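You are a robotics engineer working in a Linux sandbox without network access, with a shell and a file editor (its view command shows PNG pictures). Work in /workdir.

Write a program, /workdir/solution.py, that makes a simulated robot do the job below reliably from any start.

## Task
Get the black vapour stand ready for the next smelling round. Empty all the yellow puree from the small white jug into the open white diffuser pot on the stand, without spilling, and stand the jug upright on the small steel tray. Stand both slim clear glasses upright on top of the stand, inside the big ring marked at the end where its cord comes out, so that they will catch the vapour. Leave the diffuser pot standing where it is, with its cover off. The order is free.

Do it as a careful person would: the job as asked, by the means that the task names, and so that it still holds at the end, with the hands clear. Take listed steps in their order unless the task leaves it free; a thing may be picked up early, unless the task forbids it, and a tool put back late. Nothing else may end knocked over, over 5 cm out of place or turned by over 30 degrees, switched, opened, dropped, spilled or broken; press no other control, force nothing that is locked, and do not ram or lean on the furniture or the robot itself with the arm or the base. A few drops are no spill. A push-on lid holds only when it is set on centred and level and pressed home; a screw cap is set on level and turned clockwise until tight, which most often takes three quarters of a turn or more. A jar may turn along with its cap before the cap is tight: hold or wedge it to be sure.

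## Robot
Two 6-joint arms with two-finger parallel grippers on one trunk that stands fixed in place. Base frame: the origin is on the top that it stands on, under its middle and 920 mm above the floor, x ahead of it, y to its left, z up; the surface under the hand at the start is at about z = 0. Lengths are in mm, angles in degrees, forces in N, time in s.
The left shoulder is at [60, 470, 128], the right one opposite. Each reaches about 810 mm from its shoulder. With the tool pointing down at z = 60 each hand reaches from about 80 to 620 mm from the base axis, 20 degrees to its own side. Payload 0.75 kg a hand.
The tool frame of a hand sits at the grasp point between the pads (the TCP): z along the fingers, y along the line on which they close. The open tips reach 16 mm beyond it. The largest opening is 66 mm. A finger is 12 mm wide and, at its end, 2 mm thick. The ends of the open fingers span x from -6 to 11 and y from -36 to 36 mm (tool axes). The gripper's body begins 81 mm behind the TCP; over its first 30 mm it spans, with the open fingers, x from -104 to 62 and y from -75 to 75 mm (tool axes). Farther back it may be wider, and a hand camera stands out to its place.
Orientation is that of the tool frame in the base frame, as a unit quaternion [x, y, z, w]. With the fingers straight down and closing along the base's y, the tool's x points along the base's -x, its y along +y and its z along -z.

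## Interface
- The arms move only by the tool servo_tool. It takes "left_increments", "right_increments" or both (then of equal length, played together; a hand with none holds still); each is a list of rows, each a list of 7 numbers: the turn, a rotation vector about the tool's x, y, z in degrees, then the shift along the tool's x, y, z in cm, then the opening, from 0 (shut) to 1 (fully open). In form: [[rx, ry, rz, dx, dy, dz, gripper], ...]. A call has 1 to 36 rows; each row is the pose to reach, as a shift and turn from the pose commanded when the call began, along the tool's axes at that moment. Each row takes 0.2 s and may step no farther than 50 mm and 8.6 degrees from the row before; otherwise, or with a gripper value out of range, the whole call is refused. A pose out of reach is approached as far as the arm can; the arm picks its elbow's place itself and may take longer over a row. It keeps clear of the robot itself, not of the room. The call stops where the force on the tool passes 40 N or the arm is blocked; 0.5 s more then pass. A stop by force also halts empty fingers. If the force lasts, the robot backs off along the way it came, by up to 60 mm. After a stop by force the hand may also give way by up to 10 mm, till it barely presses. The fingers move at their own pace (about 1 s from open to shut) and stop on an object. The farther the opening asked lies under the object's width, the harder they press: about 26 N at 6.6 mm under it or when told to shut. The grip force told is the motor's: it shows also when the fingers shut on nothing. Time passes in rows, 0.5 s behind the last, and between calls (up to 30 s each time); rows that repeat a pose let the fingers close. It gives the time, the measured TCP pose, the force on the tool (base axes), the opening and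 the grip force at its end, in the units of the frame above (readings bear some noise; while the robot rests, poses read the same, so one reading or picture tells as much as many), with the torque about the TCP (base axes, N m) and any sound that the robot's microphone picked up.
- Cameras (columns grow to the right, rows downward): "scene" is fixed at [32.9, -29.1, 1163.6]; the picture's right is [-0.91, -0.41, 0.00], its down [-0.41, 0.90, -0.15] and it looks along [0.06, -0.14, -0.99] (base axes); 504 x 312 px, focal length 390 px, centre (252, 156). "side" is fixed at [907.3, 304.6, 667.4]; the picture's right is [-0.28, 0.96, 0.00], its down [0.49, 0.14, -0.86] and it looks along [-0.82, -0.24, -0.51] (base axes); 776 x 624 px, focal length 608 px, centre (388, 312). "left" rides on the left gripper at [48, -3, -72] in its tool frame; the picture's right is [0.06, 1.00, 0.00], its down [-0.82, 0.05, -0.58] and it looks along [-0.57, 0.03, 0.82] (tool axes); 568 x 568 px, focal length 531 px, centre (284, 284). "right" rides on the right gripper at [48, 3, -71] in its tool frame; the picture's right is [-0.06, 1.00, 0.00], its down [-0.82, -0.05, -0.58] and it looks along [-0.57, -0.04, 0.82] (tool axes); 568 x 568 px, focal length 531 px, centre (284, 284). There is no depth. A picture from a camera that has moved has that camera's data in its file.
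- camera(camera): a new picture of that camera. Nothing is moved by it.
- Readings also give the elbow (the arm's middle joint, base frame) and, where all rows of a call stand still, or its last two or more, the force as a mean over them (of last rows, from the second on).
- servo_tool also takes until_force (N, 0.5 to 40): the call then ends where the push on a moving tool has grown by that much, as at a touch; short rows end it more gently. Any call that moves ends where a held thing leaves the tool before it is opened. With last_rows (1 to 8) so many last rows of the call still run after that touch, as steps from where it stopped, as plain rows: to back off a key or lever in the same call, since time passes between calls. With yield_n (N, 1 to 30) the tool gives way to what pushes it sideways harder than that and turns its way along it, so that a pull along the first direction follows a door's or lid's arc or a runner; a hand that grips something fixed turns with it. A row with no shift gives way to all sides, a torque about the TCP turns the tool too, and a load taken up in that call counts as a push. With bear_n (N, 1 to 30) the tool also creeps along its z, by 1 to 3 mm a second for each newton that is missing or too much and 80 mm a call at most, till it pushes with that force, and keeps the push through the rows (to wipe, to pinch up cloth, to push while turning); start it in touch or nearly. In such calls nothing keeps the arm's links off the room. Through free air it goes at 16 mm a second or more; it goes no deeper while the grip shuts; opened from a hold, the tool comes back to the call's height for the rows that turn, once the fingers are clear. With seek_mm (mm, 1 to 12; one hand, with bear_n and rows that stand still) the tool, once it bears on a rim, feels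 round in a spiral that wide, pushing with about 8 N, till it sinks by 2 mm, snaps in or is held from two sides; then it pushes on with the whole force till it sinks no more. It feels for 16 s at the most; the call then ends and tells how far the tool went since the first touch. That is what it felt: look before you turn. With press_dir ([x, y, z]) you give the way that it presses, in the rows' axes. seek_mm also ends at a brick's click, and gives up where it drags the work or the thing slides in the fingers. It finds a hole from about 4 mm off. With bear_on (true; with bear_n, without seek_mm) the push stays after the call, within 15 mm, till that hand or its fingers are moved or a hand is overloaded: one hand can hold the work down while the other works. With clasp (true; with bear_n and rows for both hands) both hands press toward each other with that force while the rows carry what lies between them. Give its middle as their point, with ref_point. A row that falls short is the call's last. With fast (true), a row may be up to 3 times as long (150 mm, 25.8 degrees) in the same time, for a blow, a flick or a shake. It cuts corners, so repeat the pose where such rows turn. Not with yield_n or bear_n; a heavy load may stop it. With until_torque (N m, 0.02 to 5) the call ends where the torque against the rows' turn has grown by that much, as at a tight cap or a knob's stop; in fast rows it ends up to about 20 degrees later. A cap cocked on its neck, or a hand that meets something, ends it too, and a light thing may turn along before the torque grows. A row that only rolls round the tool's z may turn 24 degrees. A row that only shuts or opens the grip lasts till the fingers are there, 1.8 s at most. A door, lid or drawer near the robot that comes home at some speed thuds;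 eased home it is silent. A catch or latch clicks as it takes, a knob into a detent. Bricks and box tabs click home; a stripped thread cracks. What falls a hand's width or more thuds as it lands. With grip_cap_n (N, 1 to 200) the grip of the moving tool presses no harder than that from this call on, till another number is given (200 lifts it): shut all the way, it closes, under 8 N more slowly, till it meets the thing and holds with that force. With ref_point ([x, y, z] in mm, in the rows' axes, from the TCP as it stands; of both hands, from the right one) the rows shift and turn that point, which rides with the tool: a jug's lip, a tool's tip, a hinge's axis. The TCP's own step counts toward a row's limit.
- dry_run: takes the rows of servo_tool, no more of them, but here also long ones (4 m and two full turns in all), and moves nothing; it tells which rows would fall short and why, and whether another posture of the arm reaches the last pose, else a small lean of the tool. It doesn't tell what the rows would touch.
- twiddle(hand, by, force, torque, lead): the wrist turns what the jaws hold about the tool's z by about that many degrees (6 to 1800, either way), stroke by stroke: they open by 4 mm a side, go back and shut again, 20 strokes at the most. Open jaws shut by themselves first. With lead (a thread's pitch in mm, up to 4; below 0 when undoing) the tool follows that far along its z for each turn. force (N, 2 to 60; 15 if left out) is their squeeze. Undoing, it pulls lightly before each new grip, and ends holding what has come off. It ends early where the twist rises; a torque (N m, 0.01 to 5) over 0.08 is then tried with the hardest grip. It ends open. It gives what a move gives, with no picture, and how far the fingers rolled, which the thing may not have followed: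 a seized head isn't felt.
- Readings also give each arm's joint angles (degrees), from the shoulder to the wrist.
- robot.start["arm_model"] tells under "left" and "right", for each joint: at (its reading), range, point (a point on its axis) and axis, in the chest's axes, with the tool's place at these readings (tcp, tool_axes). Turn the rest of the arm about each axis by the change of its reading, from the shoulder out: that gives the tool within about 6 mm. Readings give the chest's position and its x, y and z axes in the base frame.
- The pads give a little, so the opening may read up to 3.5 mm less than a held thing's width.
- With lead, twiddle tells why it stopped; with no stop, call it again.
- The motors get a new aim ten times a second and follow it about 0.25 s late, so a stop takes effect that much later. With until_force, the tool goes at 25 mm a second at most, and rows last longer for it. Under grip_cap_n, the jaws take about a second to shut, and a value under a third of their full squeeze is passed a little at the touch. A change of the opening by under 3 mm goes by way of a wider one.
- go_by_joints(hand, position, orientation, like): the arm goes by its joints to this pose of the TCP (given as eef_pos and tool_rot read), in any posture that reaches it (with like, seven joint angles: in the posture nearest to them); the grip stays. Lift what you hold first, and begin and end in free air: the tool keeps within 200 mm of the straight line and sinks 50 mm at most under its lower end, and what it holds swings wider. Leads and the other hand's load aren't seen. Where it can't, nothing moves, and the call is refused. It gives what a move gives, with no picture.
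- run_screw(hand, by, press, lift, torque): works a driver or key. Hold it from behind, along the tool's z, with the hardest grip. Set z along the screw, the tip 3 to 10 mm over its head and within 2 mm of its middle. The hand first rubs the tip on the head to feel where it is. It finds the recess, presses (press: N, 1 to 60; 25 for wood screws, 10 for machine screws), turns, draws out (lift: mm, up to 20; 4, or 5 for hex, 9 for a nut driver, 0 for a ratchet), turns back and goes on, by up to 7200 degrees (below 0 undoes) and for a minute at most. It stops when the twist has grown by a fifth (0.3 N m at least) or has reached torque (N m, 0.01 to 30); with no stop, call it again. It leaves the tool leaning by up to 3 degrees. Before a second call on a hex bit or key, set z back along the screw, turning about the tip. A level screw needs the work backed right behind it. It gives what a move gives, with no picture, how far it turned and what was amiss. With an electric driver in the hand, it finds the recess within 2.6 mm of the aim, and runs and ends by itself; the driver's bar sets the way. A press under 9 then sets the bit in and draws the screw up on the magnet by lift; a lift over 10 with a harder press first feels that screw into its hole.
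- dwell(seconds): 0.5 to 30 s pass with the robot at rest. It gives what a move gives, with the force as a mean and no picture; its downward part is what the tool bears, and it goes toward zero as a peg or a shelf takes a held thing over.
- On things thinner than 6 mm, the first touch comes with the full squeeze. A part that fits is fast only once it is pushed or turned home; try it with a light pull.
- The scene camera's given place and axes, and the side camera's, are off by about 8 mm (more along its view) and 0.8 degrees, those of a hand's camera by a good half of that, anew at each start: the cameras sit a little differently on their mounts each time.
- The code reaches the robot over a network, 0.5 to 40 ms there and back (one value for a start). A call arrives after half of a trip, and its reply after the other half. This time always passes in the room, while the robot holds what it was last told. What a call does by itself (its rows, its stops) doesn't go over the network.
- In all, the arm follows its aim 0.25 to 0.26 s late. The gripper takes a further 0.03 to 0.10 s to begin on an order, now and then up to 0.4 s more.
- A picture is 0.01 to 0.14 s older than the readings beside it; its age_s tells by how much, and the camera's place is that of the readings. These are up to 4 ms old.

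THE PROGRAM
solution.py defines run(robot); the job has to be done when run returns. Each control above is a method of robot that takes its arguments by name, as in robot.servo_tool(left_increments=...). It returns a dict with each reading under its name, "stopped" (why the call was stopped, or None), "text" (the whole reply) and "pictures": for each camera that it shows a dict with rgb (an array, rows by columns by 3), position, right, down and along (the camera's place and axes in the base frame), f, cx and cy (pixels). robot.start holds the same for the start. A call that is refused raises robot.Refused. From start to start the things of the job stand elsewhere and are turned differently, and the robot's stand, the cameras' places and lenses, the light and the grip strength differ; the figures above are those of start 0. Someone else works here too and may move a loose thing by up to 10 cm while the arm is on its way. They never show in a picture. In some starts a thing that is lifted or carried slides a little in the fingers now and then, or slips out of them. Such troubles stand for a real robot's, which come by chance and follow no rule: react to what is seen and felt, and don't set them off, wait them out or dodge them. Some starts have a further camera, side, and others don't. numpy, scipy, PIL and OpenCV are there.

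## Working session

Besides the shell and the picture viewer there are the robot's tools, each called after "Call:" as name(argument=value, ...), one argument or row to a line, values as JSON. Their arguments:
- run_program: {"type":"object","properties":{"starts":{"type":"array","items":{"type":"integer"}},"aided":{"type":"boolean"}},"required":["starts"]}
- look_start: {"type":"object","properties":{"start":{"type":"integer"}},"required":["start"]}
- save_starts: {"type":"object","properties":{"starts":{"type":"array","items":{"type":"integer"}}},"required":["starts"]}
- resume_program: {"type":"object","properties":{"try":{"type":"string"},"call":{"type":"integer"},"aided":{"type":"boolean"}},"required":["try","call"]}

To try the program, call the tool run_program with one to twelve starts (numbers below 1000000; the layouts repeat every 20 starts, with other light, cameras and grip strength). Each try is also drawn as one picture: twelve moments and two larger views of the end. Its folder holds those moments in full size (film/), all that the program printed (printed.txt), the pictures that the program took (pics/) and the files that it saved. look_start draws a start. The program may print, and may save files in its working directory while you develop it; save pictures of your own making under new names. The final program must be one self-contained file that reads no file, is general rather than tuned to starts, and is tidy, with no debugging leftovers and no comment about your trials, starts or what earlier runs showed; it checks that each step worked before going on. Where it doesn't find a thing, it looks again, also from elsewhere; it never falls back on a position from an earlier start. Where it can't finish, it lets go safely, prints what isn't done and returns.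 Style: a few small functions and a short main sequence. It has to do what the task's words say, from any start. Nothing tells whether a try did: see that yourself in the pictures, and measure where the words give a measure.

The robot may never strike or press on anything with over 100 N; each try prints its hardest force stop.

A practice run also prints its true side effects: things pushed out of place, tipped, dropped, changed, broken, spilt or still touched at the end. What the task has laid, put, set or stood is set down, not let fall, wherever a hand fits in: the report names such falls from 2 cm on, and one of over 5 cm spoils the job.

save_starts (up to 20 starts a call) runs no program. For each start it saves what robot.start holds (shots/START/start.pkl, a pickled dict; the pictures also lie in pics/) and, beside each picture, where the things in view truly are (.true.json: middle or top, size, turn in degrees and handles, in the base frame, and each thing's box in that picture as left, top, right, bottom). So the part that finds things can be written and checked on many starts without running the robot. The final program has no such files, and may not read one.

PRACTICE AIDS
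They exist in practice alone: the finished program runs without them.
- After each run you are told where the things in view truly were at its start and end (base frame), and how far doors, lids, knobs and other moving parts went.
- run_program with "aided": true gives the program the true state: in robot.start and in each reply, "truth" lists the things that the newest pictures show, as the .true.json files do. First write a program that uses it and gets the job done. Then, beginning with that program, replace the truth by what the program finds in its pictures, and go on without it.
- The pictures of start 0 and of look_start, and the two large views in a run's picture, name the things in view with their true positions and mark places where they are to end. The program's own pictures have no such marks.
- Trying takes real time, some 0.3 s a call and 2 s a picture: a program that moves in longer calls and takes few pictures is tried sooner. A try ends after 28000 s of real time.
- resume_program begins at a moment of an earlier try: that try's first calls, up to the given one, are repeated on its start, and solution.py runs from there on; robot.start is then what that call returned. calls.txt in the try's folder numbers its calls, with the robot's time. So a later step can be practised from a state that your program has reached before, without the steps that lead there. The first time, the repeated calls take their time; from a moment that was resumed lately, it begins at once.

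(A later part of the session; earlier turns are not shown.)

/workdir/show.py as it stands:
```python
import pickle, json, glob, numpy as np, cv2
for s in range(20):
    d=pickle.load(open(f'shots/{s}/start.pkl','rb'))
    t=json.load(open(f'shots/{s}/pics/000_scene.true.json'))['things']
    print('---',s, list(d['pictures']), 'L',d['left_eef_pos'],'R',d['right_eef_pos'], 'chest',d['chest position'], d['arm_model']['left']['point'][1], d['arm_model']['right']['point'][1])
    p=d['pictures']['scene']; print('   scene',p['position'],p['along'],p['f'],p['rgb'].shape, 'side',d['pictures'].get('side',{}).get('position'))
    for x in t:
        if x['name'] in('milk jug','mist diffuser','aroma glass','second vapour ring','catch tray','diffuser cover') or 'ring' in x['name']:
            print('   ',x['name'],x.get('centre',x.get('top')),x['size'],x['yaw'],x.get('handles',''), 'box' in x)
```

View /workdir/v/scenes0.png

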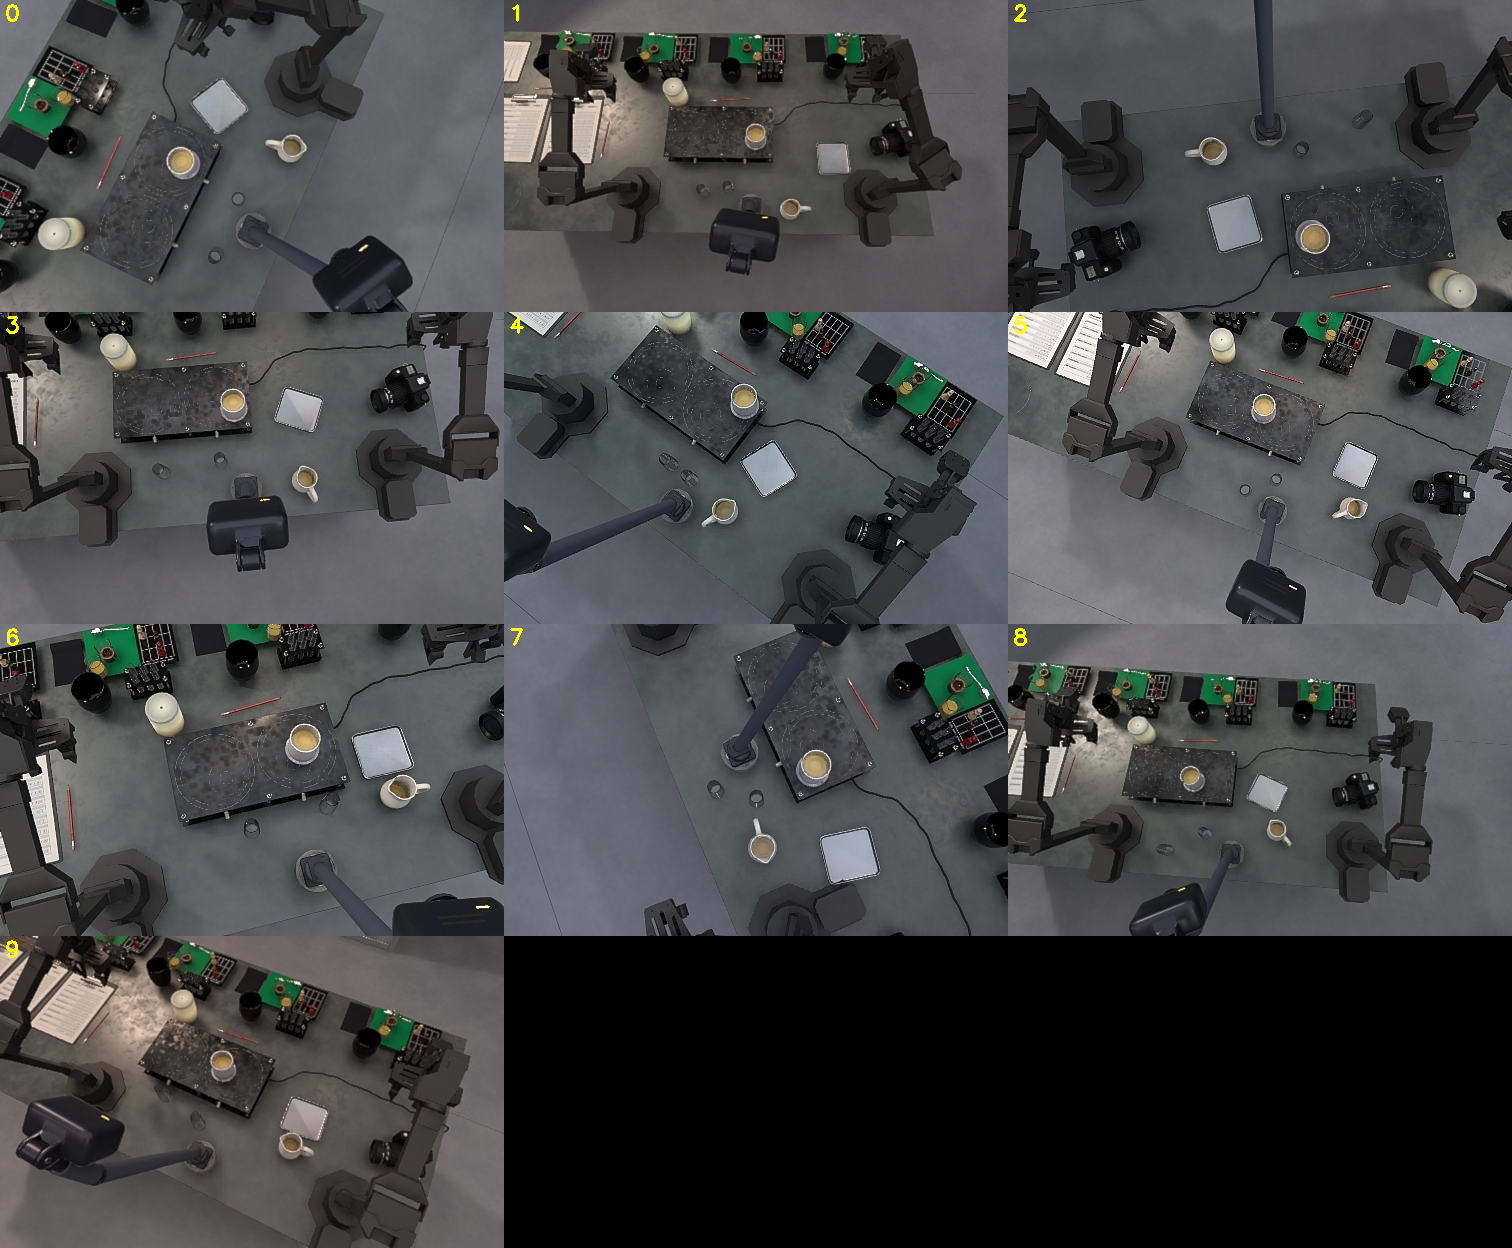

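View /workdir/v/scenes1.png

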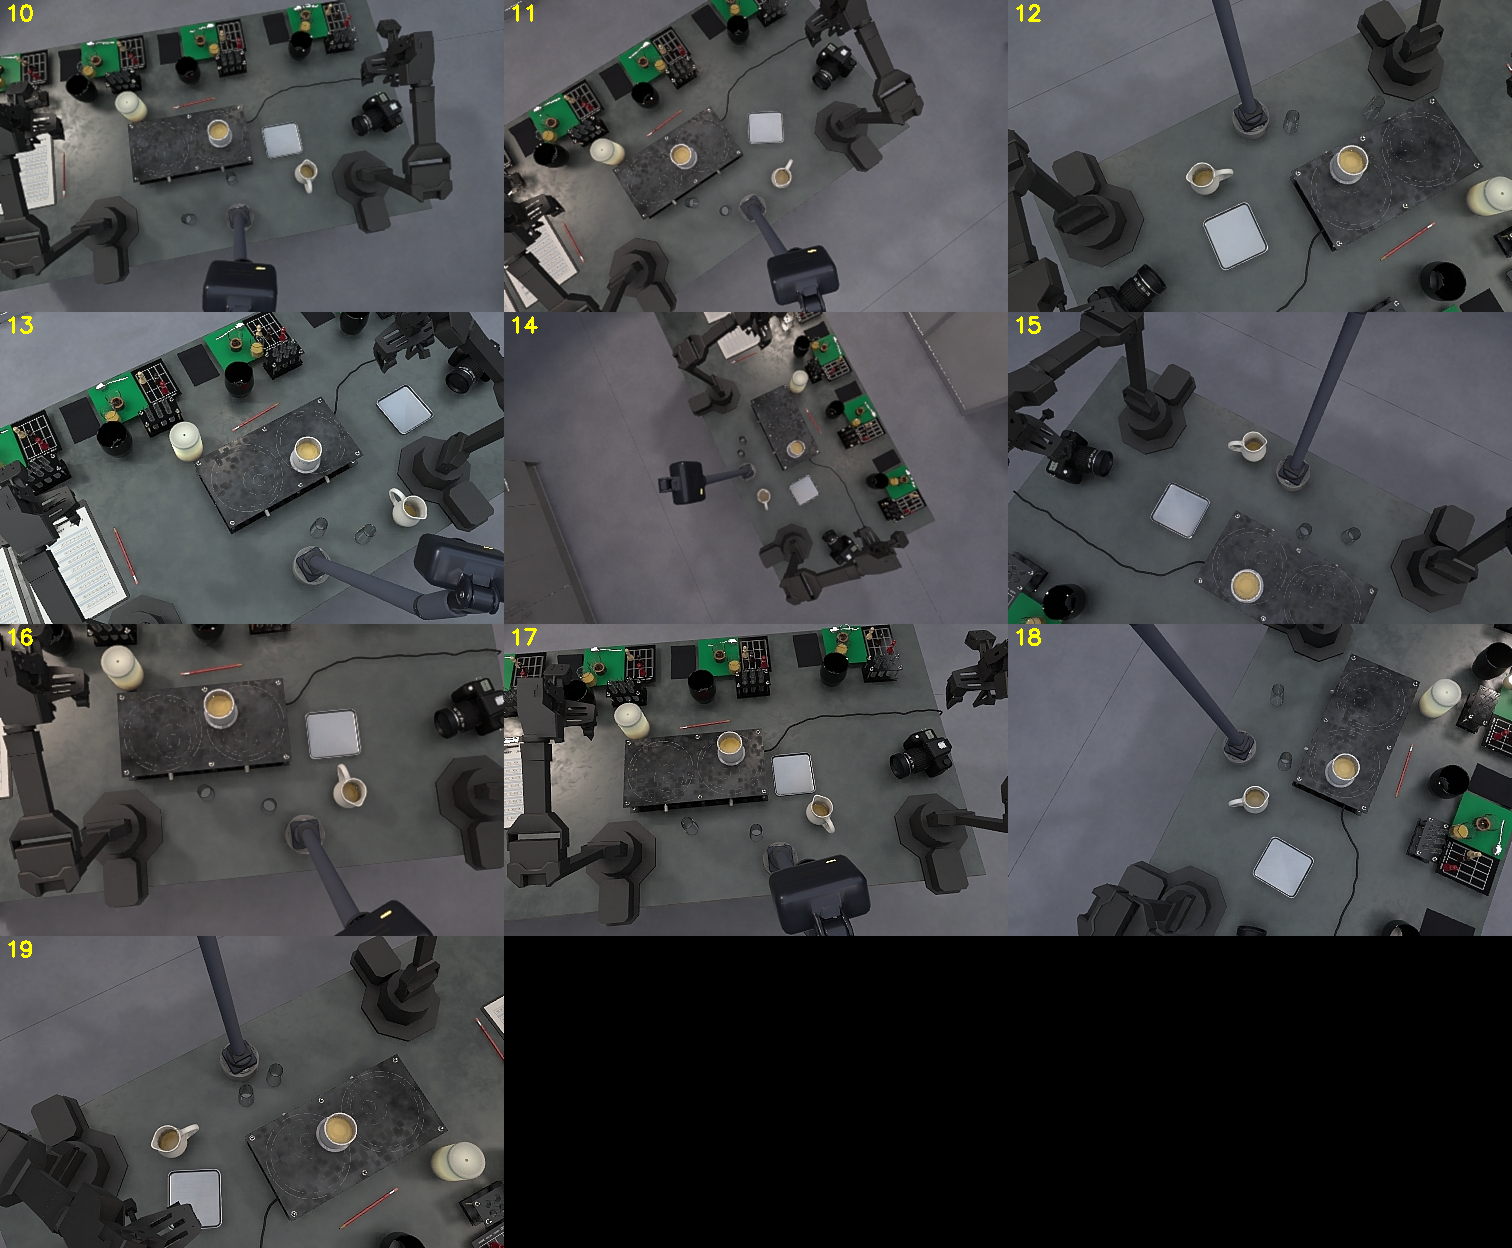

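```bash
cd /workdir; python3 -c "
import cv2,numpy as np
for k in range(4):
    ims=[cv2.imread(f'shots/{s}/pics/000_side.png') for s in range(k*6,min(20,k*6+6))]
    for i,im in enumerate(ims): cv2.putText(im,str(k*6+i),(5,20),0,0.7,(0,255,255),2)
    ims+= [ims[0]*0]*6
    cv2.imwrite(f'v/sides{k}.png',np.vstack([np.hstack(ims[r*3:r*3+3]) for r in range(2)]))
im=cv2.imread('shots/0/pics/000_side.png')[260:540,80:500]
cv2.imwrite('v/z.png',cv2.resize(im,None,fx=3.5,fy=3.5,interpolation=cv2.INTER_CUBIC))
"
```

```text
(no output)
```

View /workdir/v/z.png

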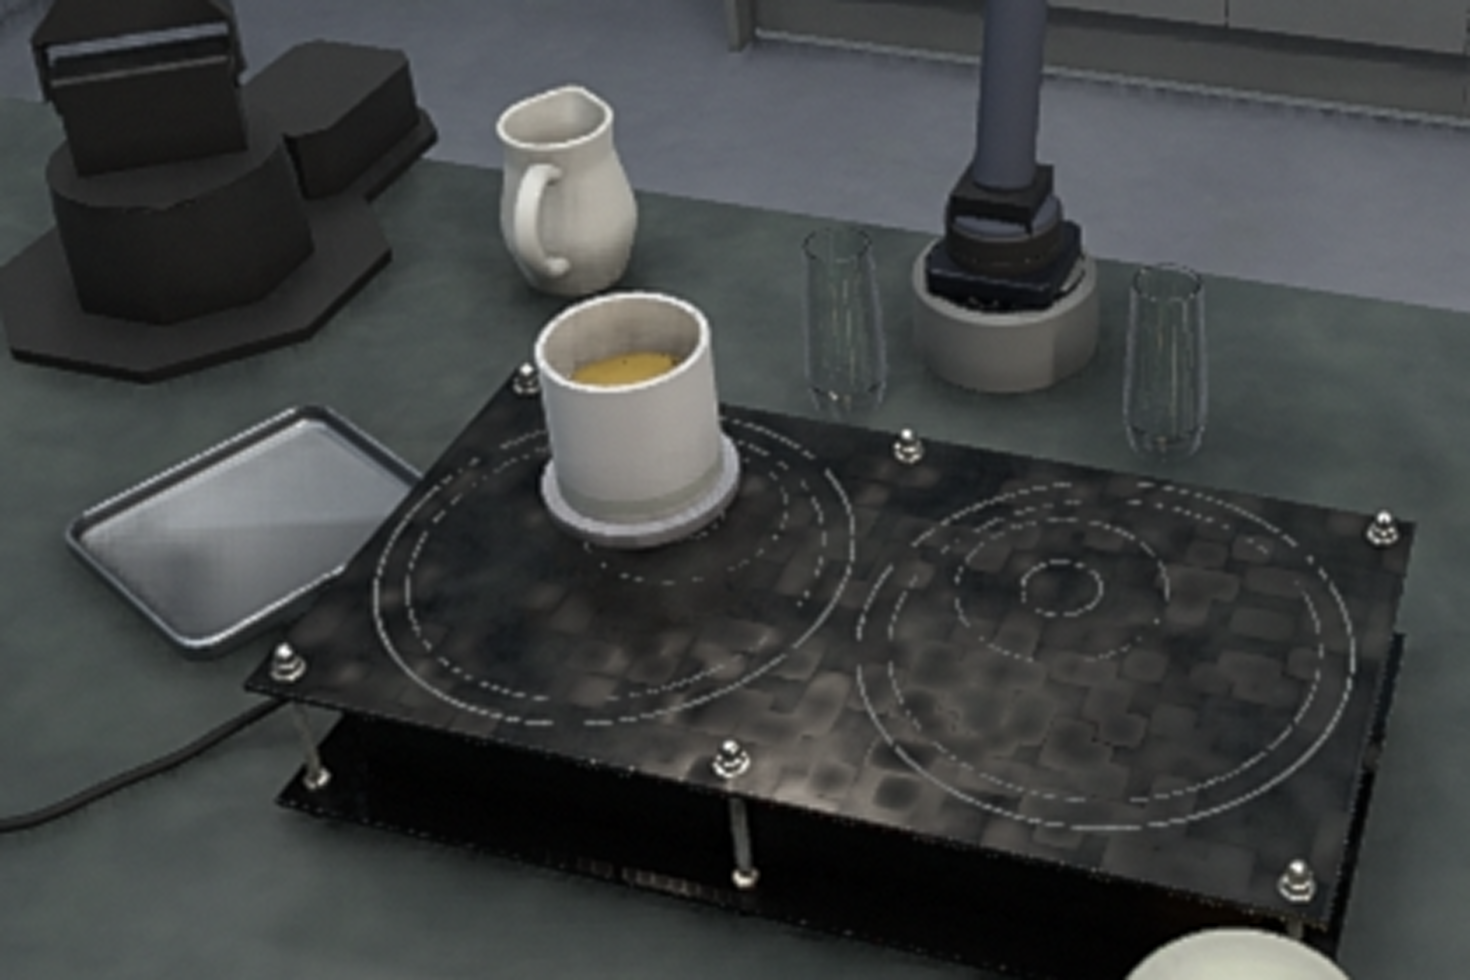

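View /workdir/v/sides1.png

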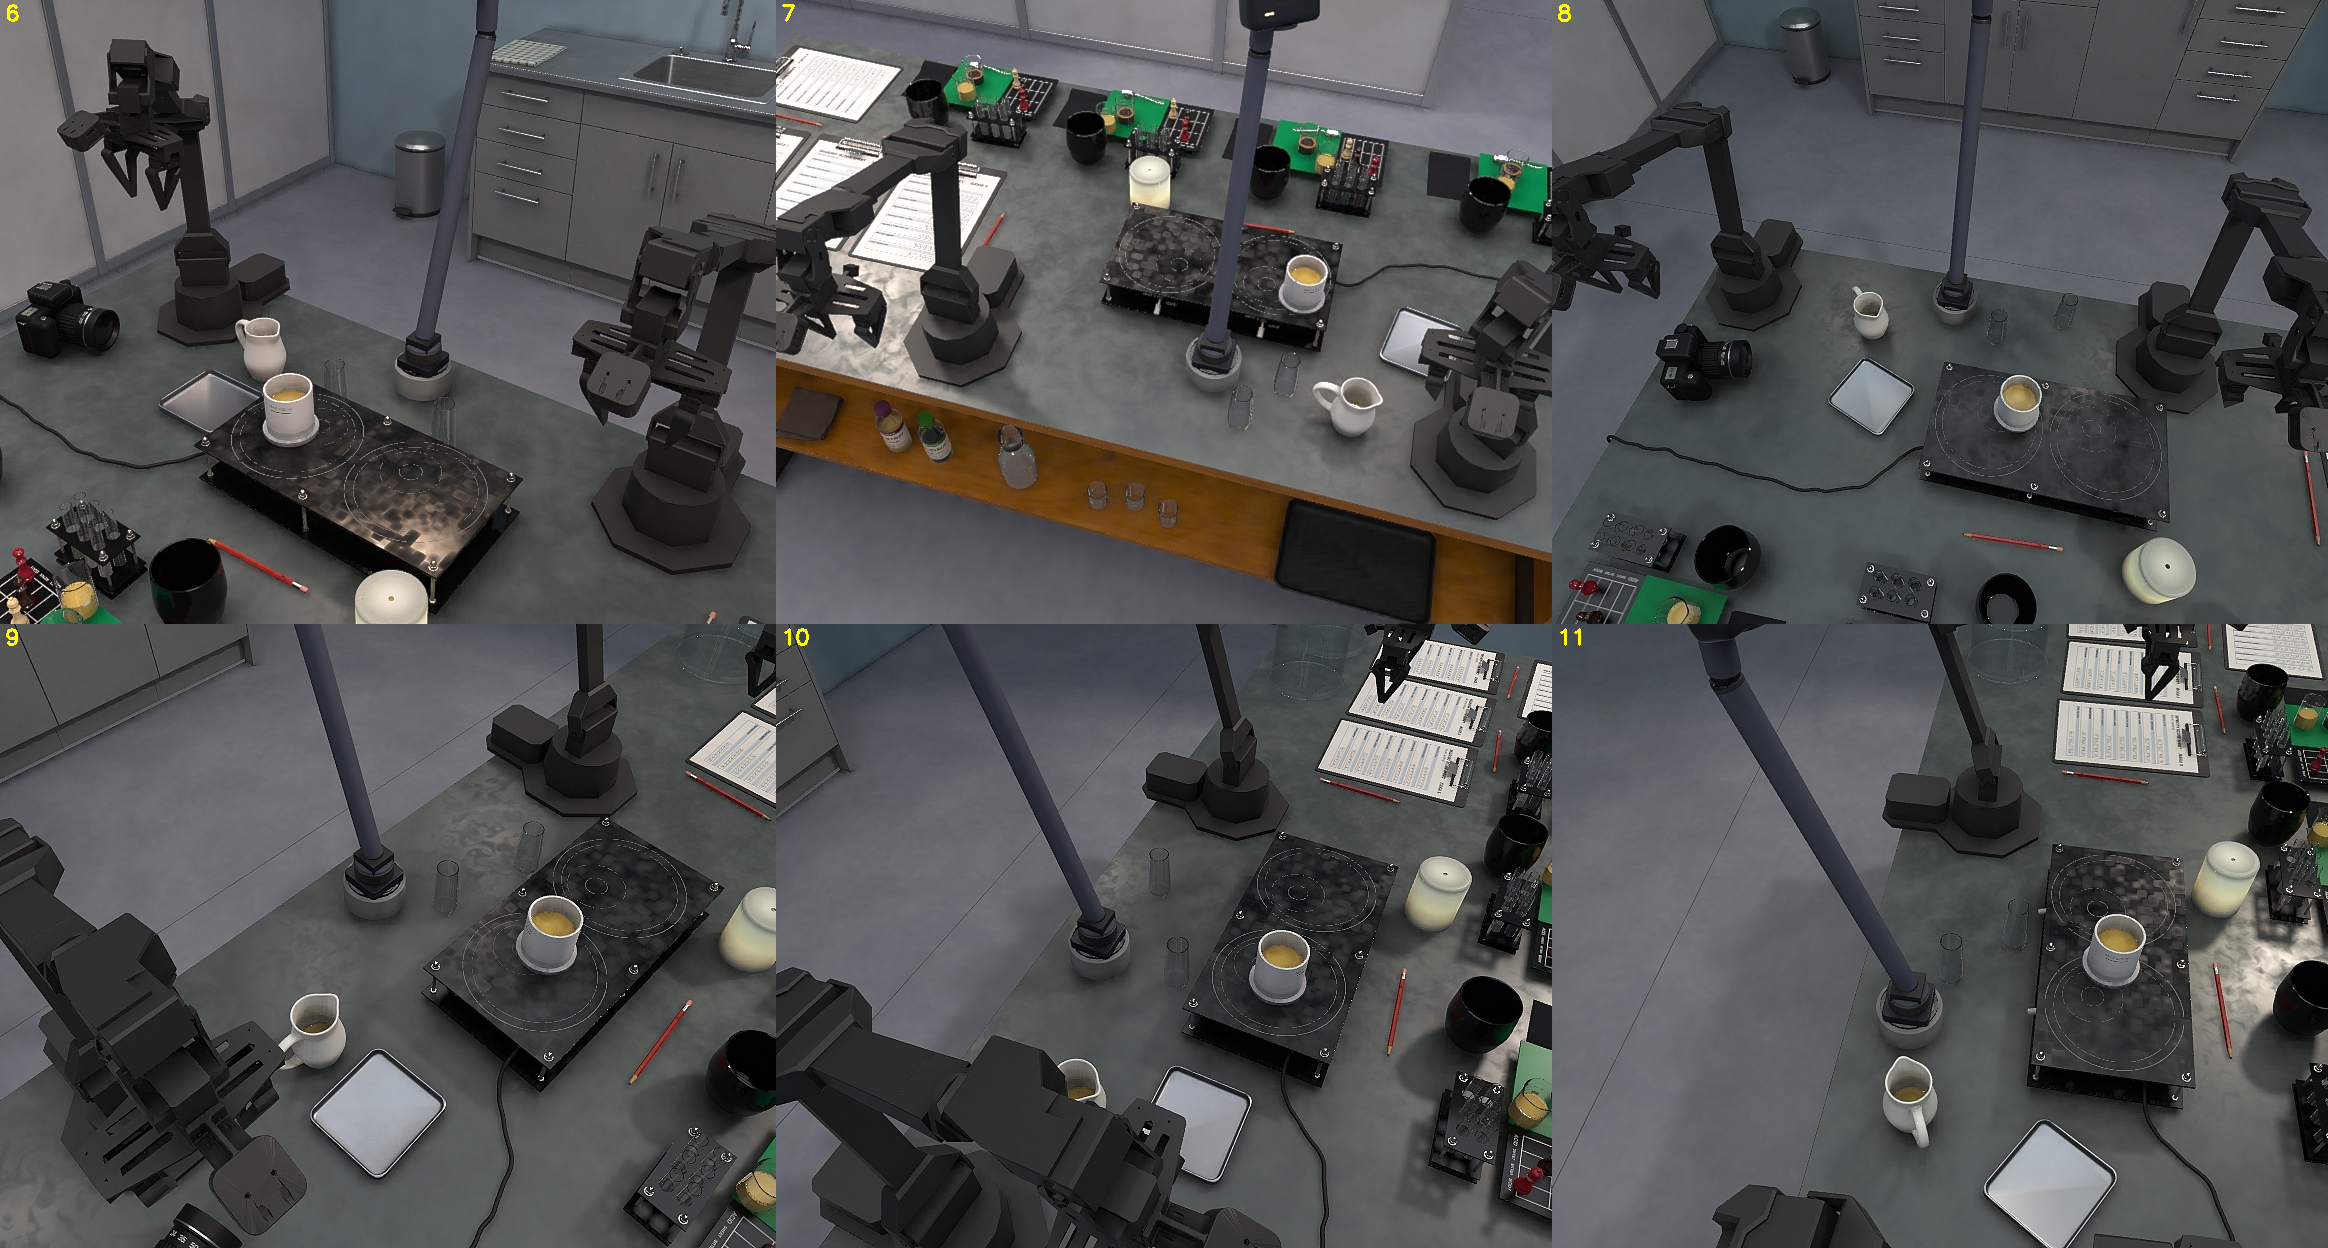

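Call:
save_starts(
  starts=[20,21,22,23,24,25,26,27,28,29,30,31,32,33,34,35,36,37,38,39],
)

```text
shots/20: start.pkl, pics/000_scene.true.json, pics/000_right.true.json, pics/000_left.true.json, pics/000_side.true.json
shots/21: start.pkl, pics/000_scene.true.json, pics/000_right.true.json, pics/000_left.true.json, pics/000_side.true.json
shots/22: start.pkl, pics/000_scene.true.json, pics/000_right.true.json, pics/000_left.true.json, pics/000_side.true.json
shots/23: start.pkl, pics/000_scene.true.json, pics/000_right.true.json, pics/000_left.true.json, pics/000_side.true.json
shots/24: start.pkl, pics/000_scene.true.json, pics/000_right.true.json, pics/000_left.true.json, pics/000_side.true.json
shots/25: start.pkl, pics/000_scene.true.json, pics/000_right.true.json, pics/000_left.true.json, pics/000_side.true.json
shots/26: start.pkl, pics/000_scene.true.json, pics/000_right.true.json, pics/000_left.true.json, pics/000_side.true.json
shots/27: start.pkl, pics/000_scene.true.json, pics/000_right.true.json, pics/000_left.true.json, pics/000_side.true.json
shots/28: start.pkl, pics/000_scene.true.json, pics/000_right.true.json, pics/000_left.true.json, pics/000_side.true.json
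shots/29: start.pkl, pics/000_scene.true.json, pics/000_right.true.json, pics/000_left.true.json, pics/000_side.true.json
shots/30: start.pkl, pics/000_scene.true.json, pics/000_right.true.json, pics/000_left.true.json, pics/000_side.true.json
shots/31: start.pkl, pics/000_scene.true.json, pics/000_right.true.json, pics/000_left.true.json, pics/000_side.true.json
shots/32: start.pkl, pics/000_scene.true.json, pics/000_right.true.json, pics/000_left.true.json, pics/000_side.true.json
shots/33: start.pkl, pics/000_scene.true.json, pics/000_right.true.json, pics/000_left.true.json, pics/000_side.true.json
shots/34: start.pkl, pics/000_scene.true.json, pics/000_right.true.json, pics/000_left.true.json, pics/000_side.true.json
shots/35: start.pkl, pics/000_scene.true.json, pics/000_right.true.json, pics/000_left.true.json, pics/000_side.true.json
shots/36: start.pkl, pics/000_scene.true.json, pics/000_right.true.json, pics/000_left.true.json, pics/000_side.true.json
shots/37: start.pkl, pics/000_scene.true.json, pics/000_right.true.json, pics/000_left.true.json, pics/000_side.true.json
shots/38: start.pkl, pics/000_scene.true.json, pics/000_right.true.json, pics/000_left.true.json, pics/000_side.true.json
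shots/39: start.pkl, pics/000_scene.true.json, pics/000_right.true.json, pics/000_left.true.json, pics/000_side.true.json
```

```bash
cd /workdir; sed -i 's/range(20)/range(20,40)/' show.py; python3 show.py | head -120; python3 - <<'E'
import json,glob
names={}
for f in glob.glob('/workdir/shots/*/pics/*.true.json'):
    for t in json.load(open(f))['things']:
        names.setdefault(t['name'],t)
for n,t in names.items(): print(n,{k:v for k,v in t.items() if k not in('name','box')})
E
```

```text
--- 20 ['scene', 'right', 'left', 'side'] L [300.6, 470.1, 325.1] R [229.9, -350.1, 402.4] chest [0.0, 0.2, 127.9] [60.0, 470.0, 0.0] [60.0, -470.0, 0.0]
   scene [   7.4  -87.2 1155.4] [ 0.0592 -0.0344 -0.9977] 358.9 (312, 504, 3) side [928.1 219.7 670.9]
    milk jug [18.0, -255.0, 50.0] [115.0, 75.0, 100.0] 13.0 [[70.0, -243.0, 64.0]] True
    mist diffuser [252.0, -87.0, 114.0] [84.0, 84.0, 78.0] -13.0  True
    catch tray [252.0, -296.0, 4.0] [134.0, 124.0] 154.0  False
    aroma glass [76.0, -63.0, 49.0] [39.0, 39.0, 98.0] -143.0  True
    second vapour ring [296.0, -77.0, 75.0] [200.0, 200.0] -90.0  False
    aroma glass [66.0, 105.0, 49.0] [39.0, 39.0, 98.0] -176.0  True
    diffuser cover [480.0, 230.0, 52.0] [84.0, 82.0, 104.0] -90.0  True
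--- 21 ['scene', 'right', 'left', 'side'] L [300.4, 469.9, 325.9] R [299.2, -292.9, 401.1] chest [-0.2, -0.1, 128.1] [60.0, 470.0, 0.0] [60.0, -470.0, 0.0]
   scene [ 238.9 -219.3 1111.9] [-0.2194  0.1839 -0.9581] 341.2 (312, 504, 3) side [ 269.1  846.6 1212.4]
    milk jug [-6.0, -165.0, 50.0] [115.0, 75.0, 100.0] -90.0 [[-6.0, -218.0, 64.0]] True
    mist diffuser [259.0, -14.0, 114.0] [84.0, 84.0, 78.0] -148.0  True
    catch tray [209.0, -333.0, 4.0] [134.0, 124.0] 2.0  False
    aroma glass [73.0, 90.0, 49.0] [39.0, 39.0, 98.0] -7.0  True
    second vapour ring [296.0, 23.0, 75.0] [200.0, 200.0] -90.0  False
    aroma glass [59.0, 186.0, 49.0] [39.0, 39.0, 98.0] -73.0  True
    diffuser cover [480.0, 330.0, 52.0] [84.0, 82.0, 104.0] -90.0  True
--- 22 ['scene', 'right', 'left', 'side'] L [300.7, 470.4, 326.6] R [300.2, -470.0, 325.8] chest [-0.0, 0.0, 127.9] [60.0, 470.0, 0.0] [60.0, -470.0, 0.0]
   scene [ -85.4  -72.4 1146.3] [ 0.2757 -0.0383 -0.9605] 301.9 (312, 504, 3) side [ 649.7 -146.3  981.9]
    milk jug [49.0, -176.0, 50.0] [115.0, 75.0, 100.0] -89.0 [[50.0, -229.0, 64.0]] True
    mist diffuser [305.0, 78.0, 114.0] [84.0, 84.0, 78.0] 165.0  True
    catch tray [253.0, -124.0, 4.0] [134.0, 124.0] -170.0  False
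    aroma glass [73.0, 82.0, 49.0] [39.0, 39.0, 98.0] 17.0  True
    second vapour ring [296.0, 123.0, 75.0] [200.0, 200.0] -90.0  False
    aroma glass [8.0, 261.0, 49.0] [39.0, 39.0, 98.0] -163.0  True
    diffuser cover [480.0, 430.0, 52.0] [84.0, 82.0, 104.0] -90.0  True
--- 23 ['scene', 'right', 'left', 'side'] L [300.6, 469.9, 326.4] R [300.8, -470.2, 326.1] chest [0.3, -0.0, 128.0] [60.0, 470.0, 0.0] [60.0, -470.0, 0.0]
   scene [-115.6   32.7 1157. ] [ 0.2987  0.0353 -0.9537] 244.4 (312, 504, 3) side [ 230.7 -602.1  952.4]
    milk jug [-5.0, -188.0, 50.0] [115.0, 75.0, 100.0] -160.0 [[-55.0, -207.0, 64.0]] True
    mist diffuser [249.0, 18.0, 114.0] [84.0, 84.0, 78.0] 26.0  True
    catch tray [254.0, -196.0, 4.0] [134.0, 124.0] 68.0  False
    aroma glass [94.0, 73.0, 49.0] [39.0, 39.0, 98.0] 34.0  True
    second vapour ring [296.0, 73.0, 75.0] [200.0, 200.0] -90.0  False
    aroma glass [75.0, 257.0, 49.0] [39.0, 39.0, 98.0] 137.0  True
    diffuser cover [480.0, 380.0, 52.0] [84.0, 82.0, 104.0] -90.0  True
--- 24 ['scene', 'right', 'left', 'side'] L [300.4, 469.4, 325.8] R [300.4, -469.9, 326.9] chest [0.2, -0.2, 128.1] [60.0, 470.0, 0.0] [60.0, -470.0, 0.0]
   scene [-119.6  -73.1 1129.6] [ 0.2957 -0.0061 -0.9553] 323.5 (312, 504, 3) side [ 838.9 -206.5  797.6]
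    milk jug [56.0, -119.0, 50.0] [115.0, 75.0, 100.0] 161.0 [[5.0, -102.0, 64.0]] True
    mist diffuser [356.0, 13.0, 114.0] [84.0, 84.0, 78.0] -64.0  True
    catch tray [256.0, -149.0, 4.0] [134.0, 124.0] 68.0  False
    aroma glass [88.0, 17.0, 49.0] [39.0, 39.0, 98.0] 2.0  True
    second vapour ring [296.0, 73.0, 75.0] [200.0, 200.0] -90.0  False
    aroma glass [89.0, 96.0, 49.0] [39.0, 39.0, 98.0] -54.0  True
    diffuser cover [480.0, 380.0, 52.0] [84.0, 82.0, 104.0] -90.0  True
--- 25 ['scene', 'right', 'left', 'side'] L [300.6, 470.0, 326.1] R [300.4, -470.0, 326.3] chest [-0.1, -0.0, 128.1] [60.0, 470.0, 0.0] [60.0, -470.0, 0.0]
   scene [ 383.5 -245.5 1085.2] [-0.2551  0.191  -0.9479] 397.1 (312, 504, 3) side [-283.3 -465.7  924.4]
    milk jug [95.0, -235.0, 50.0] [115.0, 75.0, 100.0] 134.0 [[58.0, -196.0, 64.0]] True
    mist diffuser [302.0, 153.0, 114.0] [84.0, 84.0, 78.0] 146.0  True
    catch tray [261.0, -219.0, 4.0] [134.0, 124.0] 177.0  False
    aroma glass [103.0, 28.0, 49.0] [39.0, 39.0, 98.0] -72.0  True
    second vapour ring [296.0, 73.0, 75.0] [200.0, 200.0] -90.0  False
    aroma glass [31.0, 112.0, 49.0] [39.0, 39.0, 98.0] 115.0  True
    diffuser cover [480.0, 380.0, 52.0] [84.0, 82.0, 104.0] -90.0  True
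--- 26 ['scene', 'right', 'left', 'side'] L [300.7, 470.1, 325.3] R [257.0, -361.5, 402.2] chest [-0.0, 0.1, 128.0] [60.0, 470.0, 0.0] [60.0, -470.0, 0.0]
   scene [ -32.8 -176.2 1064.5] [ 0.1963  0.0533 -0.9791] 428.6 (312, 504, 3) side [292.6 591.5 925.5]
    milk jug [135.0, -265.0, 50.0] [115.0, 75.0, 100.0] -97.0 [[128.0, -318.0, 64.0]] True
    mist diffuser [295.0, -41.0, 114.0] [84.0, 84.0, 78.0] 112.0  True
    catch tray [260.0, -260.0, 4.0] [134.0, 124.0] -90.0  False
    aroma glass [149.0, -74.0, 49.0] [39.0, 39.0, 98.0] 101.0  True
    second vapour ring [296.0, -27.0, 75.0] [200.0, 200.0] -90.0  False
    aroma glass [133.0, 128.0, 49.0] [39.0, 39.0, 98.0] -111.0  True
    diffuser cover [480.0, 280.0, 52.0] [84.0, 82.0, 104.0] -90.0  True
--- 27 ['scene', 'right', 'left', 'side'] L [255.9, 331.6, 402.2] R [300.3, -469.9, 326.6] chest [0.1, 0.1, 128.0] [60.0, 470.0, 0.0] [60.0, -470.0, 0.0]
   scene [-121.   206.1 1167.1] [ 0.1658  0.0025 -0.9862] 373.0 (312, 504, 3) side [-823.4 -836.2  876.4]
    milk jug [43.0, 239.0, 50.0] [115.0, 75.0, 100.0] -99.0 [[35.0, 186.0, 64.0]] True
    mist diffuser [-150.0, 129.0, 114.0] [84.0, 84.0, 78.0] 121.0  True
    catch tray [-157.0, 366.0, 4.0] [134.0, 124.0] 169.0  False
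    aroma glass [10.0, 135.0, 49.0] [39.0, 39.0, 98.0] 140.0  True
    second vapour ring [-196.0, 77.0, 75.0] [200.0, 200.0] 90.0  False
    aroma glass [98.0, 70.0, 49.0] [39.0, 39.0, 98.0] -67.0  True
--- 28 ['scene', 'right', 'left', 'side'] L [300.6, 469.6, 325.8] R [300.8, -469.9, 326.4] chest [-0.1, 0.1, 127.9] [60.0, 470.0, 0.0] [60.0, -470.0, 0.0]
   scene [ 381.4  -82.6 1119.3] [-0.25    0.0518 -0.9669] 428.6 (312, 504, 3) side [  13.7 -590.8  943.7]
    milk jug [86.0, -180.0, 50.0] [115.0, 75.0, 100.0] -135.0 [[48.0, -218.0, 64.0]] True
    mist diffuser [263.0, 169.0, 114.0] [84.0, 84.0, 78.0] -152.0  True
    catch tray [259.0, -122.0, 4.0] [134.0, 124.0] -112.0  False
    aroma glass [69.0, 106.0, 49.0] [39.0, 39.0, 98.0] -176.0  True
    second vapour ring [296.0, 123.0, 75.0] [200.0, 200.0] -90.0  False
    aroma glass [-3.0, 246.0, 49.0] [39.0, 39.0, 98.0] 146.0  True
    diffuser cover [480.0, 430.0, 52.0] [84.0, 82.0, 104.0] -90.0  True
--- 29 ['scene', 'right', 'left', 'side'] L [300.1, 469.7, 325.8] R [300.4, -469.8, 326.5] chest [-0.1, -0.2, 127.7] [60.0, 470.0, 0.0] [60.0, -470.0, 0.0]
   scene [  60.8 -115.9 1139.8] [ 0.1329  0.0632 -0.9891] 321.3 (312, 504, 3) side [ 729.6 -517.3 1243. ]
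    milk jug [151.0, -268.0, 50.0] [115.0, 75.0, 100.0] -88.0 [[152.0, -321.0, 64.0]] True
    mist diffuser [288.0, 58.0, 114.0] [84.0, 84.0, 78.0] -42.0  True
    catch tray [272.0, -256.0, 4.0] [134.0, 124.0] 93.0  False
    aroma glass [98.0, 60.0, 49.0] [39.0, 39.0, 98.0] -79.0  True
    second vapour ring [296.0, 23.0, 75.0] [200.0, 200.0] -90.0  False
    aroma glass [136.0, 218.0, 49.0] [39.0, 39.0, 98.0] 111.0  True
    diffuser cover [480.0, 330.0, 52.0] [84.0, 82.0, 104.0] -90.0  True
--- 30 ['scene', 'right', 'left', 'side'] L [300.6, 469.9, 326.2] R [300.3, -470.1, 326.3] chest [-0.1, 0.1, 128.0] [60.0, 470.0, 0.0] [60.0, -470.0, 0.0]
   scene [ -24.7 -207.8 1117.2] [ 0.1611  0.0439 -0.986 ] 425.0 (312, 504, 3) side [1051.9 -267.2 1081.4]
    milk jug [94.0, -262.0, 50.0] [115.0, 75.0, 100.0] 176.0 [[41.0, -258.0, 64.0]] True
    mist diffuser [296.0, 16.0, 114.0] [84.0, 84.0, 78.0] 76.0  True
    catch tray [260.0, -210.0, 4.0] [134.0, 124.0] -90.0  False
    aroma glass [139.0, 3.0, 49.0] [39.0, 39.0, 98.0] 151.0  True
    aroma glass [27.0, 174.0, 49.0] [39.0, 39.0, 98.0] -105.0  True
    diffuser cover [480.0, 330.0, 52.0] [84.0, 82.0, 104.0] -90.0  True
--- 31 ['scene', 'right', 'left', 'side'] L [300.6, 470.7, 326.0] R [300.4, -469.9, 326.0] chest [-0.0, 0.1, 128.2] [60.0, 470.0, 0.0] [60.0, -470.0, 0.0]
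   scene [ 165.7  -29.3 1164.4] [-0.091  -0.0759 -0.993 ] 379.4 (312, 504, 3) side [ 597.5 -578.   784.3]
    milk jug [38.0, -167.0, 50.0] [115.0, 75.0, 100.0] -64.0 [[61.0, -215.0, 64.0]] True
    mist diffuser [289.0, 99.0, 114.0] [84.0, 84.0, 78.0] -2.0  True
    catch tray [230.0, -220.0, 4.0] [134.0, 124.0] -122.0  False
    aroma glass [49.0, 88.0, 49.0] [39.0, 39.0, 98.0] 7.0  True
    second vapour ring [296.0, 23.0, 75.0] [200.0, 200.0] -90.0  False
    aroma glass [142.0, 173.0, 49.0] [39.0, 39.0, 98.0] 143.0  True
    diffuser cover [480.0, 330.0, 52.0] [84.0, 82.0, 104.0] -90.0  False
--- 32 ['scene', 'right', 'left', 'side'] L [300.2, 470.1, 326.5] R [300.1, -469.7, 326.3] chest [-0.1, 0.1, 128.2] [60.0, 470.0, 0.0] [60.0, -470.0, 0.0]
   scene [ 433.1  143.8 1098.9] [-0.3461 -0.1489 -0.9263] 398.6 (312, 504, 3) side [-389.   669.7  662.4]
    milk jug [99.0, -167.0, 50.0] [115.0, 75.0, 100.0] 73.0 [[115.0, -116.0, 64.0]] True
    mist diffuser [244.0, 140.0, 114.0] [84.0, 84.0, 78.0] -37.0  True
    catch tray [253.0, -181.0, 4.0] [134.0, 124.0] 176.0  False
    aroma glass [67.0, 86.0, 49.0] [39.0, 39.0, 98.0] -72.0  True
    second vapour ring [296.0, 123.0, 75.0] [200.0, 200.0] -90.0  False
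    aroma glass [137.0, 297.0, 49.0] [39.0, 39.0, 98.0] 103.0  True
    diffuser cover [480.0, 430.0, 52.0] [84.0, 82.0, 104.0] -90.0  False
--- 33 ['scene', 'right', 'left', 'side'] L [300.6, 470.2, 326.3] R [256.9, -330.7, 402.5] chest [-0.0, 0.1, 128.2] [60.0, 470.0, 0.0] [60.0, -470.0, 0.0]
   scene [  54.9 -393.7 1180.9] [ 0.0611  0.2045 -0.977 ] 407.6 (312, 504, 3) side [887.2 212.8 858.9]
    milk jug [9.0, -302.0, 50.0] [115.0, 75.0, 100.0] 8.0 [[62.0, -294.0, 64.0]] True
    mist diffuser [254.0, -132.0, 114.0] [84.0, 84.0, 78.0] -141.0  True
    catch tray [266.0, -516.0, 4.0] [134.0, 124.0] -178.0  False
milk jug {'centre': [-5.0, -188.0, 50.0], 'size': [115.0, 75.0, 100.0], 'yaw': -160.0, 'tilt': 0, 'foot_top_z': [0.0, 100.0], 'handles': [[-55.0, -207.0, 64.0]]}
mist diffuser {'centre': [249.0, 18.0, 114.0], 'size': [84.0, 84.0, 78.0], 'yaw': 26.0, 'tilt': 0, 'foot_top_z': [75.0, 153.0]}
catch tray {'top': [254.0, -196.0, 4.0], 'size': [134.0, 124.0], 'yaw': 68.0}
aroma glass {'centre': [94.0, 73.0, 49.0], 'size': [39.0, 39.0, 98.0], 'yaw': 34.0, 'tilt': 0, 'foot_top_z': [0.0, 98.0]}
second vapour ring {'top': [296.0, 73.0, 75.0], 'size': [200.0, 200.0], 'yaw': -90.0}
black photo camera {'centre': [275.0, -518.0, 56.0], 'size': [142.0, 155.0, 112.0], 'yaw': -165.0, 'tilt': 0, 'foot_top_z': [0.0, 112.0]}
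diffuser cover {'centre': [480.0, 380.0, 52.0], 'size': [84.0, 82.0, 104.0], 'yaw': -90.0, 'tilt': 0, 'foot_top_z': [0.0, 104.0]}
first mist switch {'centre': [187.0, 280.0, 30.0], 'handles': [[184.0, 280.0, 29.0]], 'moves': 'turns', 'axis': [0.0, 1.0, 0.0], 'pivot': [208.0, 280.0, 40.0], 'now': -0.0, 'shut_open': [0.0, 50.0]}
pencil {'centre': [280.0, 675.0, 4.0], 'size': [172.0, 8.0, 8.0], 'yaw': -2.0, 'tilt': 0, 'foot_top_z': [0.0, 8.0]}
pear juice test tube {'centre': [592.0, 437.0, 54.0], 'size': [16.0, 16.0, 100.0], 'yaw': -92.0, 'tilt': 1, 'foot_top_z': [4.0, 104.0]}
water test tube {'centre': [591.0, 409.0, 54.0], 'size': [16.0, 16.0, 100.0], 'yaw': -92.0, 'tilt': 1, 'foot_top_z': [4.0, 104.0]}
black vapour stand cord {'centre': [456.0, -436.0, -48.0], 'corners': [[550.0, -646.0, -174.0], [350.0, -7.0, 30.0], [350.0, -7.0, 30.0], [457.0, -674.0, -104.0]], 'top_z': 30.0}
black vapour stand {'centre': [296.0, 180.0, 43.0], 'size': [430.0, 220.0, 87.0], 'yaw': -90.0, 'tilt': 0, 'foot_top_z': [0.0, 87.0]}
black tasting cup {'centre': [585.0, 506.0, 50.0], 'size': [90.0, 88.0, 100.0], 'yaw': -90.0, 'tilt': 0, 'foot_top_z': [0.0, 100.0]}
grinder catch tray {'centre': [253.0, -260.0, 7.0], 'size': [140.0, 130.0, 14.0], 'yaw': -26.0, 'tilt': 0, 'foot_top_z': [0.0, 14.0]}
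cherry juice test tube {'centre': [615.0, 386.0, 54.0], 'size': [16.0, 16.0, 100.0], 'yaw': -92.0, 'tilt': 1, 'foot_top_z': [4.0, 104.0]}
lime syrup test tube {'centre': [614.0, 358.0, 54.0], 'size': [16.0, 16.0, 100.0], 'yaw': -92.0, 'tilt': 1, 'foot_top_z': [4.0, 104.0]}
judge 3 score sheet {'centre': [321.0, 575.0, 3.0], 'corners': [[468.0, 472.0, 3.0], [464.0, 682.0, 3.0], [174.0, 677.0, 3.0], [178.0, 467.0, 3.0]], 'top_z': 3.0}
judge 3 clipboard {'centre': [330.0, 575.0, 7.0], 'size': [230.0, 320.0, 13.0], 'yaw': -89.0, 'tilt': 0, 'foot_top_z': [0.0, 13.0]}
judge 3 clipboard clip {'centre': [450.0, 577.0, 8.0], 'handles': [[438.0, 577.0, 17.0]], 'moves': 'turns', 'axis': [-0.02, 1.0, 0.0], 'pivot': [480.0, 578.0, 9.0], 'now': 1.2, 'shut_open': [0.0, 34.0]}
second mist switch {'centre': [187.0, -170.0, 30.0], 'handles': [[183.0, -170.0, 29.0]], 'moves': 'turns', 'axis': [0.0, 1.0, 0.0], 'pivot': [208.0, -170.0, 40.0], 'now': -0.0, 'shut_open': [0.0, 50.0]}
```

Call:
look_start(
  start=7,
)

```text
time: 0.0
left_eef_pos: [228.5, 350.8, 402.3]
left_tool_rot: [0.0, 1.0, 0.002, -0.002]
left_wrist_force: [-0.7, -0.9, 0.8]
left_wrist_torque: [0.02, -0.01, -0.02]
left_grip_width: 65.8
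left_grasp_force: 0.1
left_joint angles: [35.3, -18.6, 0.0, 73.9, 0.0, 125.0, 35.2]
left_elbow: [25.9, 492.3, 431.7]
right_eef_pos: [300.2, -469.9, 326.4]
right_tool_rot: [-0.002, 1.0, -0.001, -0.003]
right_wrist_force: [0.3, 0.1, -0.3]
right_wrist_torque: [-0.01, 0.04, 0.01]
right_grip_width: 66.1
right_grasp_force: 0.1
right_joint angles: [0.1, -19.3, 0.0, 90.7, -0.1, 108.9, -0.2]
right_elbow: [17.1, -468.5, 430.8]
chest position: [-0.1, 0.1, 128.1]
chest axes: [[1.0, 0.0, 0.0], [0.0, 1.0, 0.0], [0.0, 0.0, 1.0]]
pictures: runs/003_start7/pics/000_scene.png, runs/003_start7/pics/000_right.png, runs/003_start7/pics/000_left.png, runs/003_start7/pics/000_side.png
```

View /workdir/runs/003_start7/pics/000_side.png

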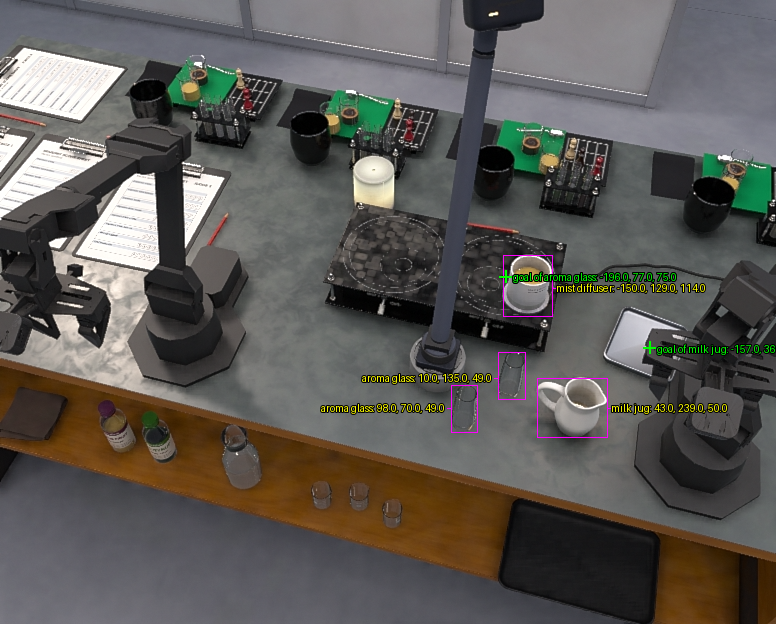

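```bash
cd /workdir; python3 -c "
import cv2,numpy as np
for k in range(2,4):
    ims=[cv2.imread(f'shots/{s}/pics/000_scene.png') for s in range(k*10,k*10+10)]
    for i,im in enumerate(ims): cv2.putText(im,str(k*10+i),(5,20),0,0.7,(0,255,255),2)
    ims+= [ims[0]*0]*2
    cv2.imwrite(f'v/scenes{k}.png',np.vstack([np.hstack(ims[r*3:r*3+3]) for r in range(4)]))
"; python3 -c "import torch" ; python3 -c "import sklearn"; python3 -c "import mujoco"; python3 -c "import matplotlib; print('mpl')"; python3 -c "import numba"; which gcc g++; free -g; pip list 2>/dev/null
```

```text
               total        used        free      shared  buff/cache   available
Mem:               3           0           3           0           0           3
Swap:              0           0           0Traceback (most recent call last):
  File "<string>", line 1, in <module>
    import torch
ModuleNotFoundError: No module named 'torch'
Traceback (most recent call last):
  File "<string>", line 1, in <module>
    import sklearn
ModuleNotFoundError: No module named 'sklearn'
Traceback (most recent call last):
  File "<string>", line 1, in <module>
    import matplotlib; print('mpl')
    ^^^^^^^^^^^^^^^^^
ModuleNotFoundError: No module named 'matplotlib'
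Traceback (most recent call last):
  File "<string>", line 1, in <module>
    import numba
ModuleNotFoundError: No module named 'numba'
which: no gcc in (/usr/local/sbin:/usr/local/bin:/usr/sbin:/usr/bin:/sbin:/bin)
which: no g++ in (/usr/local/sbin:/usr/local/bin:/usr/sbin:/usr/bin:/sbin:/bin)
```

```bash
cd /workdir; cat > solution.py <<'E'
import numpy as np, pickle, os, sys, time
from scipy.spatial.transform import Rotation as Rot
def frame(az,pitch):
    a,p=np.radians([az,pitch])
    z=np.array([np.cos(a)*np.cos(p),np.sin(a)*np.cos(p),-np.sin(p)]); y=np.array([-np.sin(a),np.cos(a),0])
    return np.column_stack([np.cross(y,z),y,z])
def run(robot):
    print(os.getcwd(), os.listdir('.'), os.path.exists('/workdir/show.py'), sys.version, os.cpu_count())
    print([m for m in dir(robot) if not m.startswith('_')])
    log=[]
    def go(hand,p,R):
        try:
            r=robot.go_by_joints(hand=hand,position=list(map(float,p)),orientation=Rot.from_matrix(R).as_quat().tolist())
        except robot.Refused as e:
            print('refused',p,e); return
        print('cmd',p,Rot.from_matrix(R).as_quat().round(3)); print(r['text'])
        c=robot.camera(camera=hand); log.append((p,R,r,c))
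        return c
    c=go('right',[60,-255,200],frame(110,90))
    print(c['text'],c.keys())
    r=robot.servo_tool(right_increments=[[0,0,0,0,0,1,1],[0,0,0,0,0,2,1]]); print(r['text'],r.keys(),r['pictures'].keys())
    print(robot.dry_run(right_increments=[[0,0,0,0,20,1,1],[0,0,0,0,80,2,1]]))
    go('right',[18,-255,150],frame(193,90))
    go('right',[18,-255,150],frame(103,90))
    go('right',[130,-255,180],frame(180,60))
    go('right',[130,-255,130],frame(170,55))
    go('right',[130,-255,250],frame(100,70))
    go('right',[76,-130,180],frame(90,70))
    go('right',[76,-63,180],frame(90,90))
    go('right',[200,-150,260],frame(60,90))
    go('right',[252,-87,230],frame(60,90))
    go('left',[66,200,200],frame(-90,60))
    go('left',[66,200,200],frame(-90,30))
    go('left',[200,200,250],frame(-90,10))
    pickle.dump(log,open('log.pkl','wb'))
E
```

```text
(no output)
```

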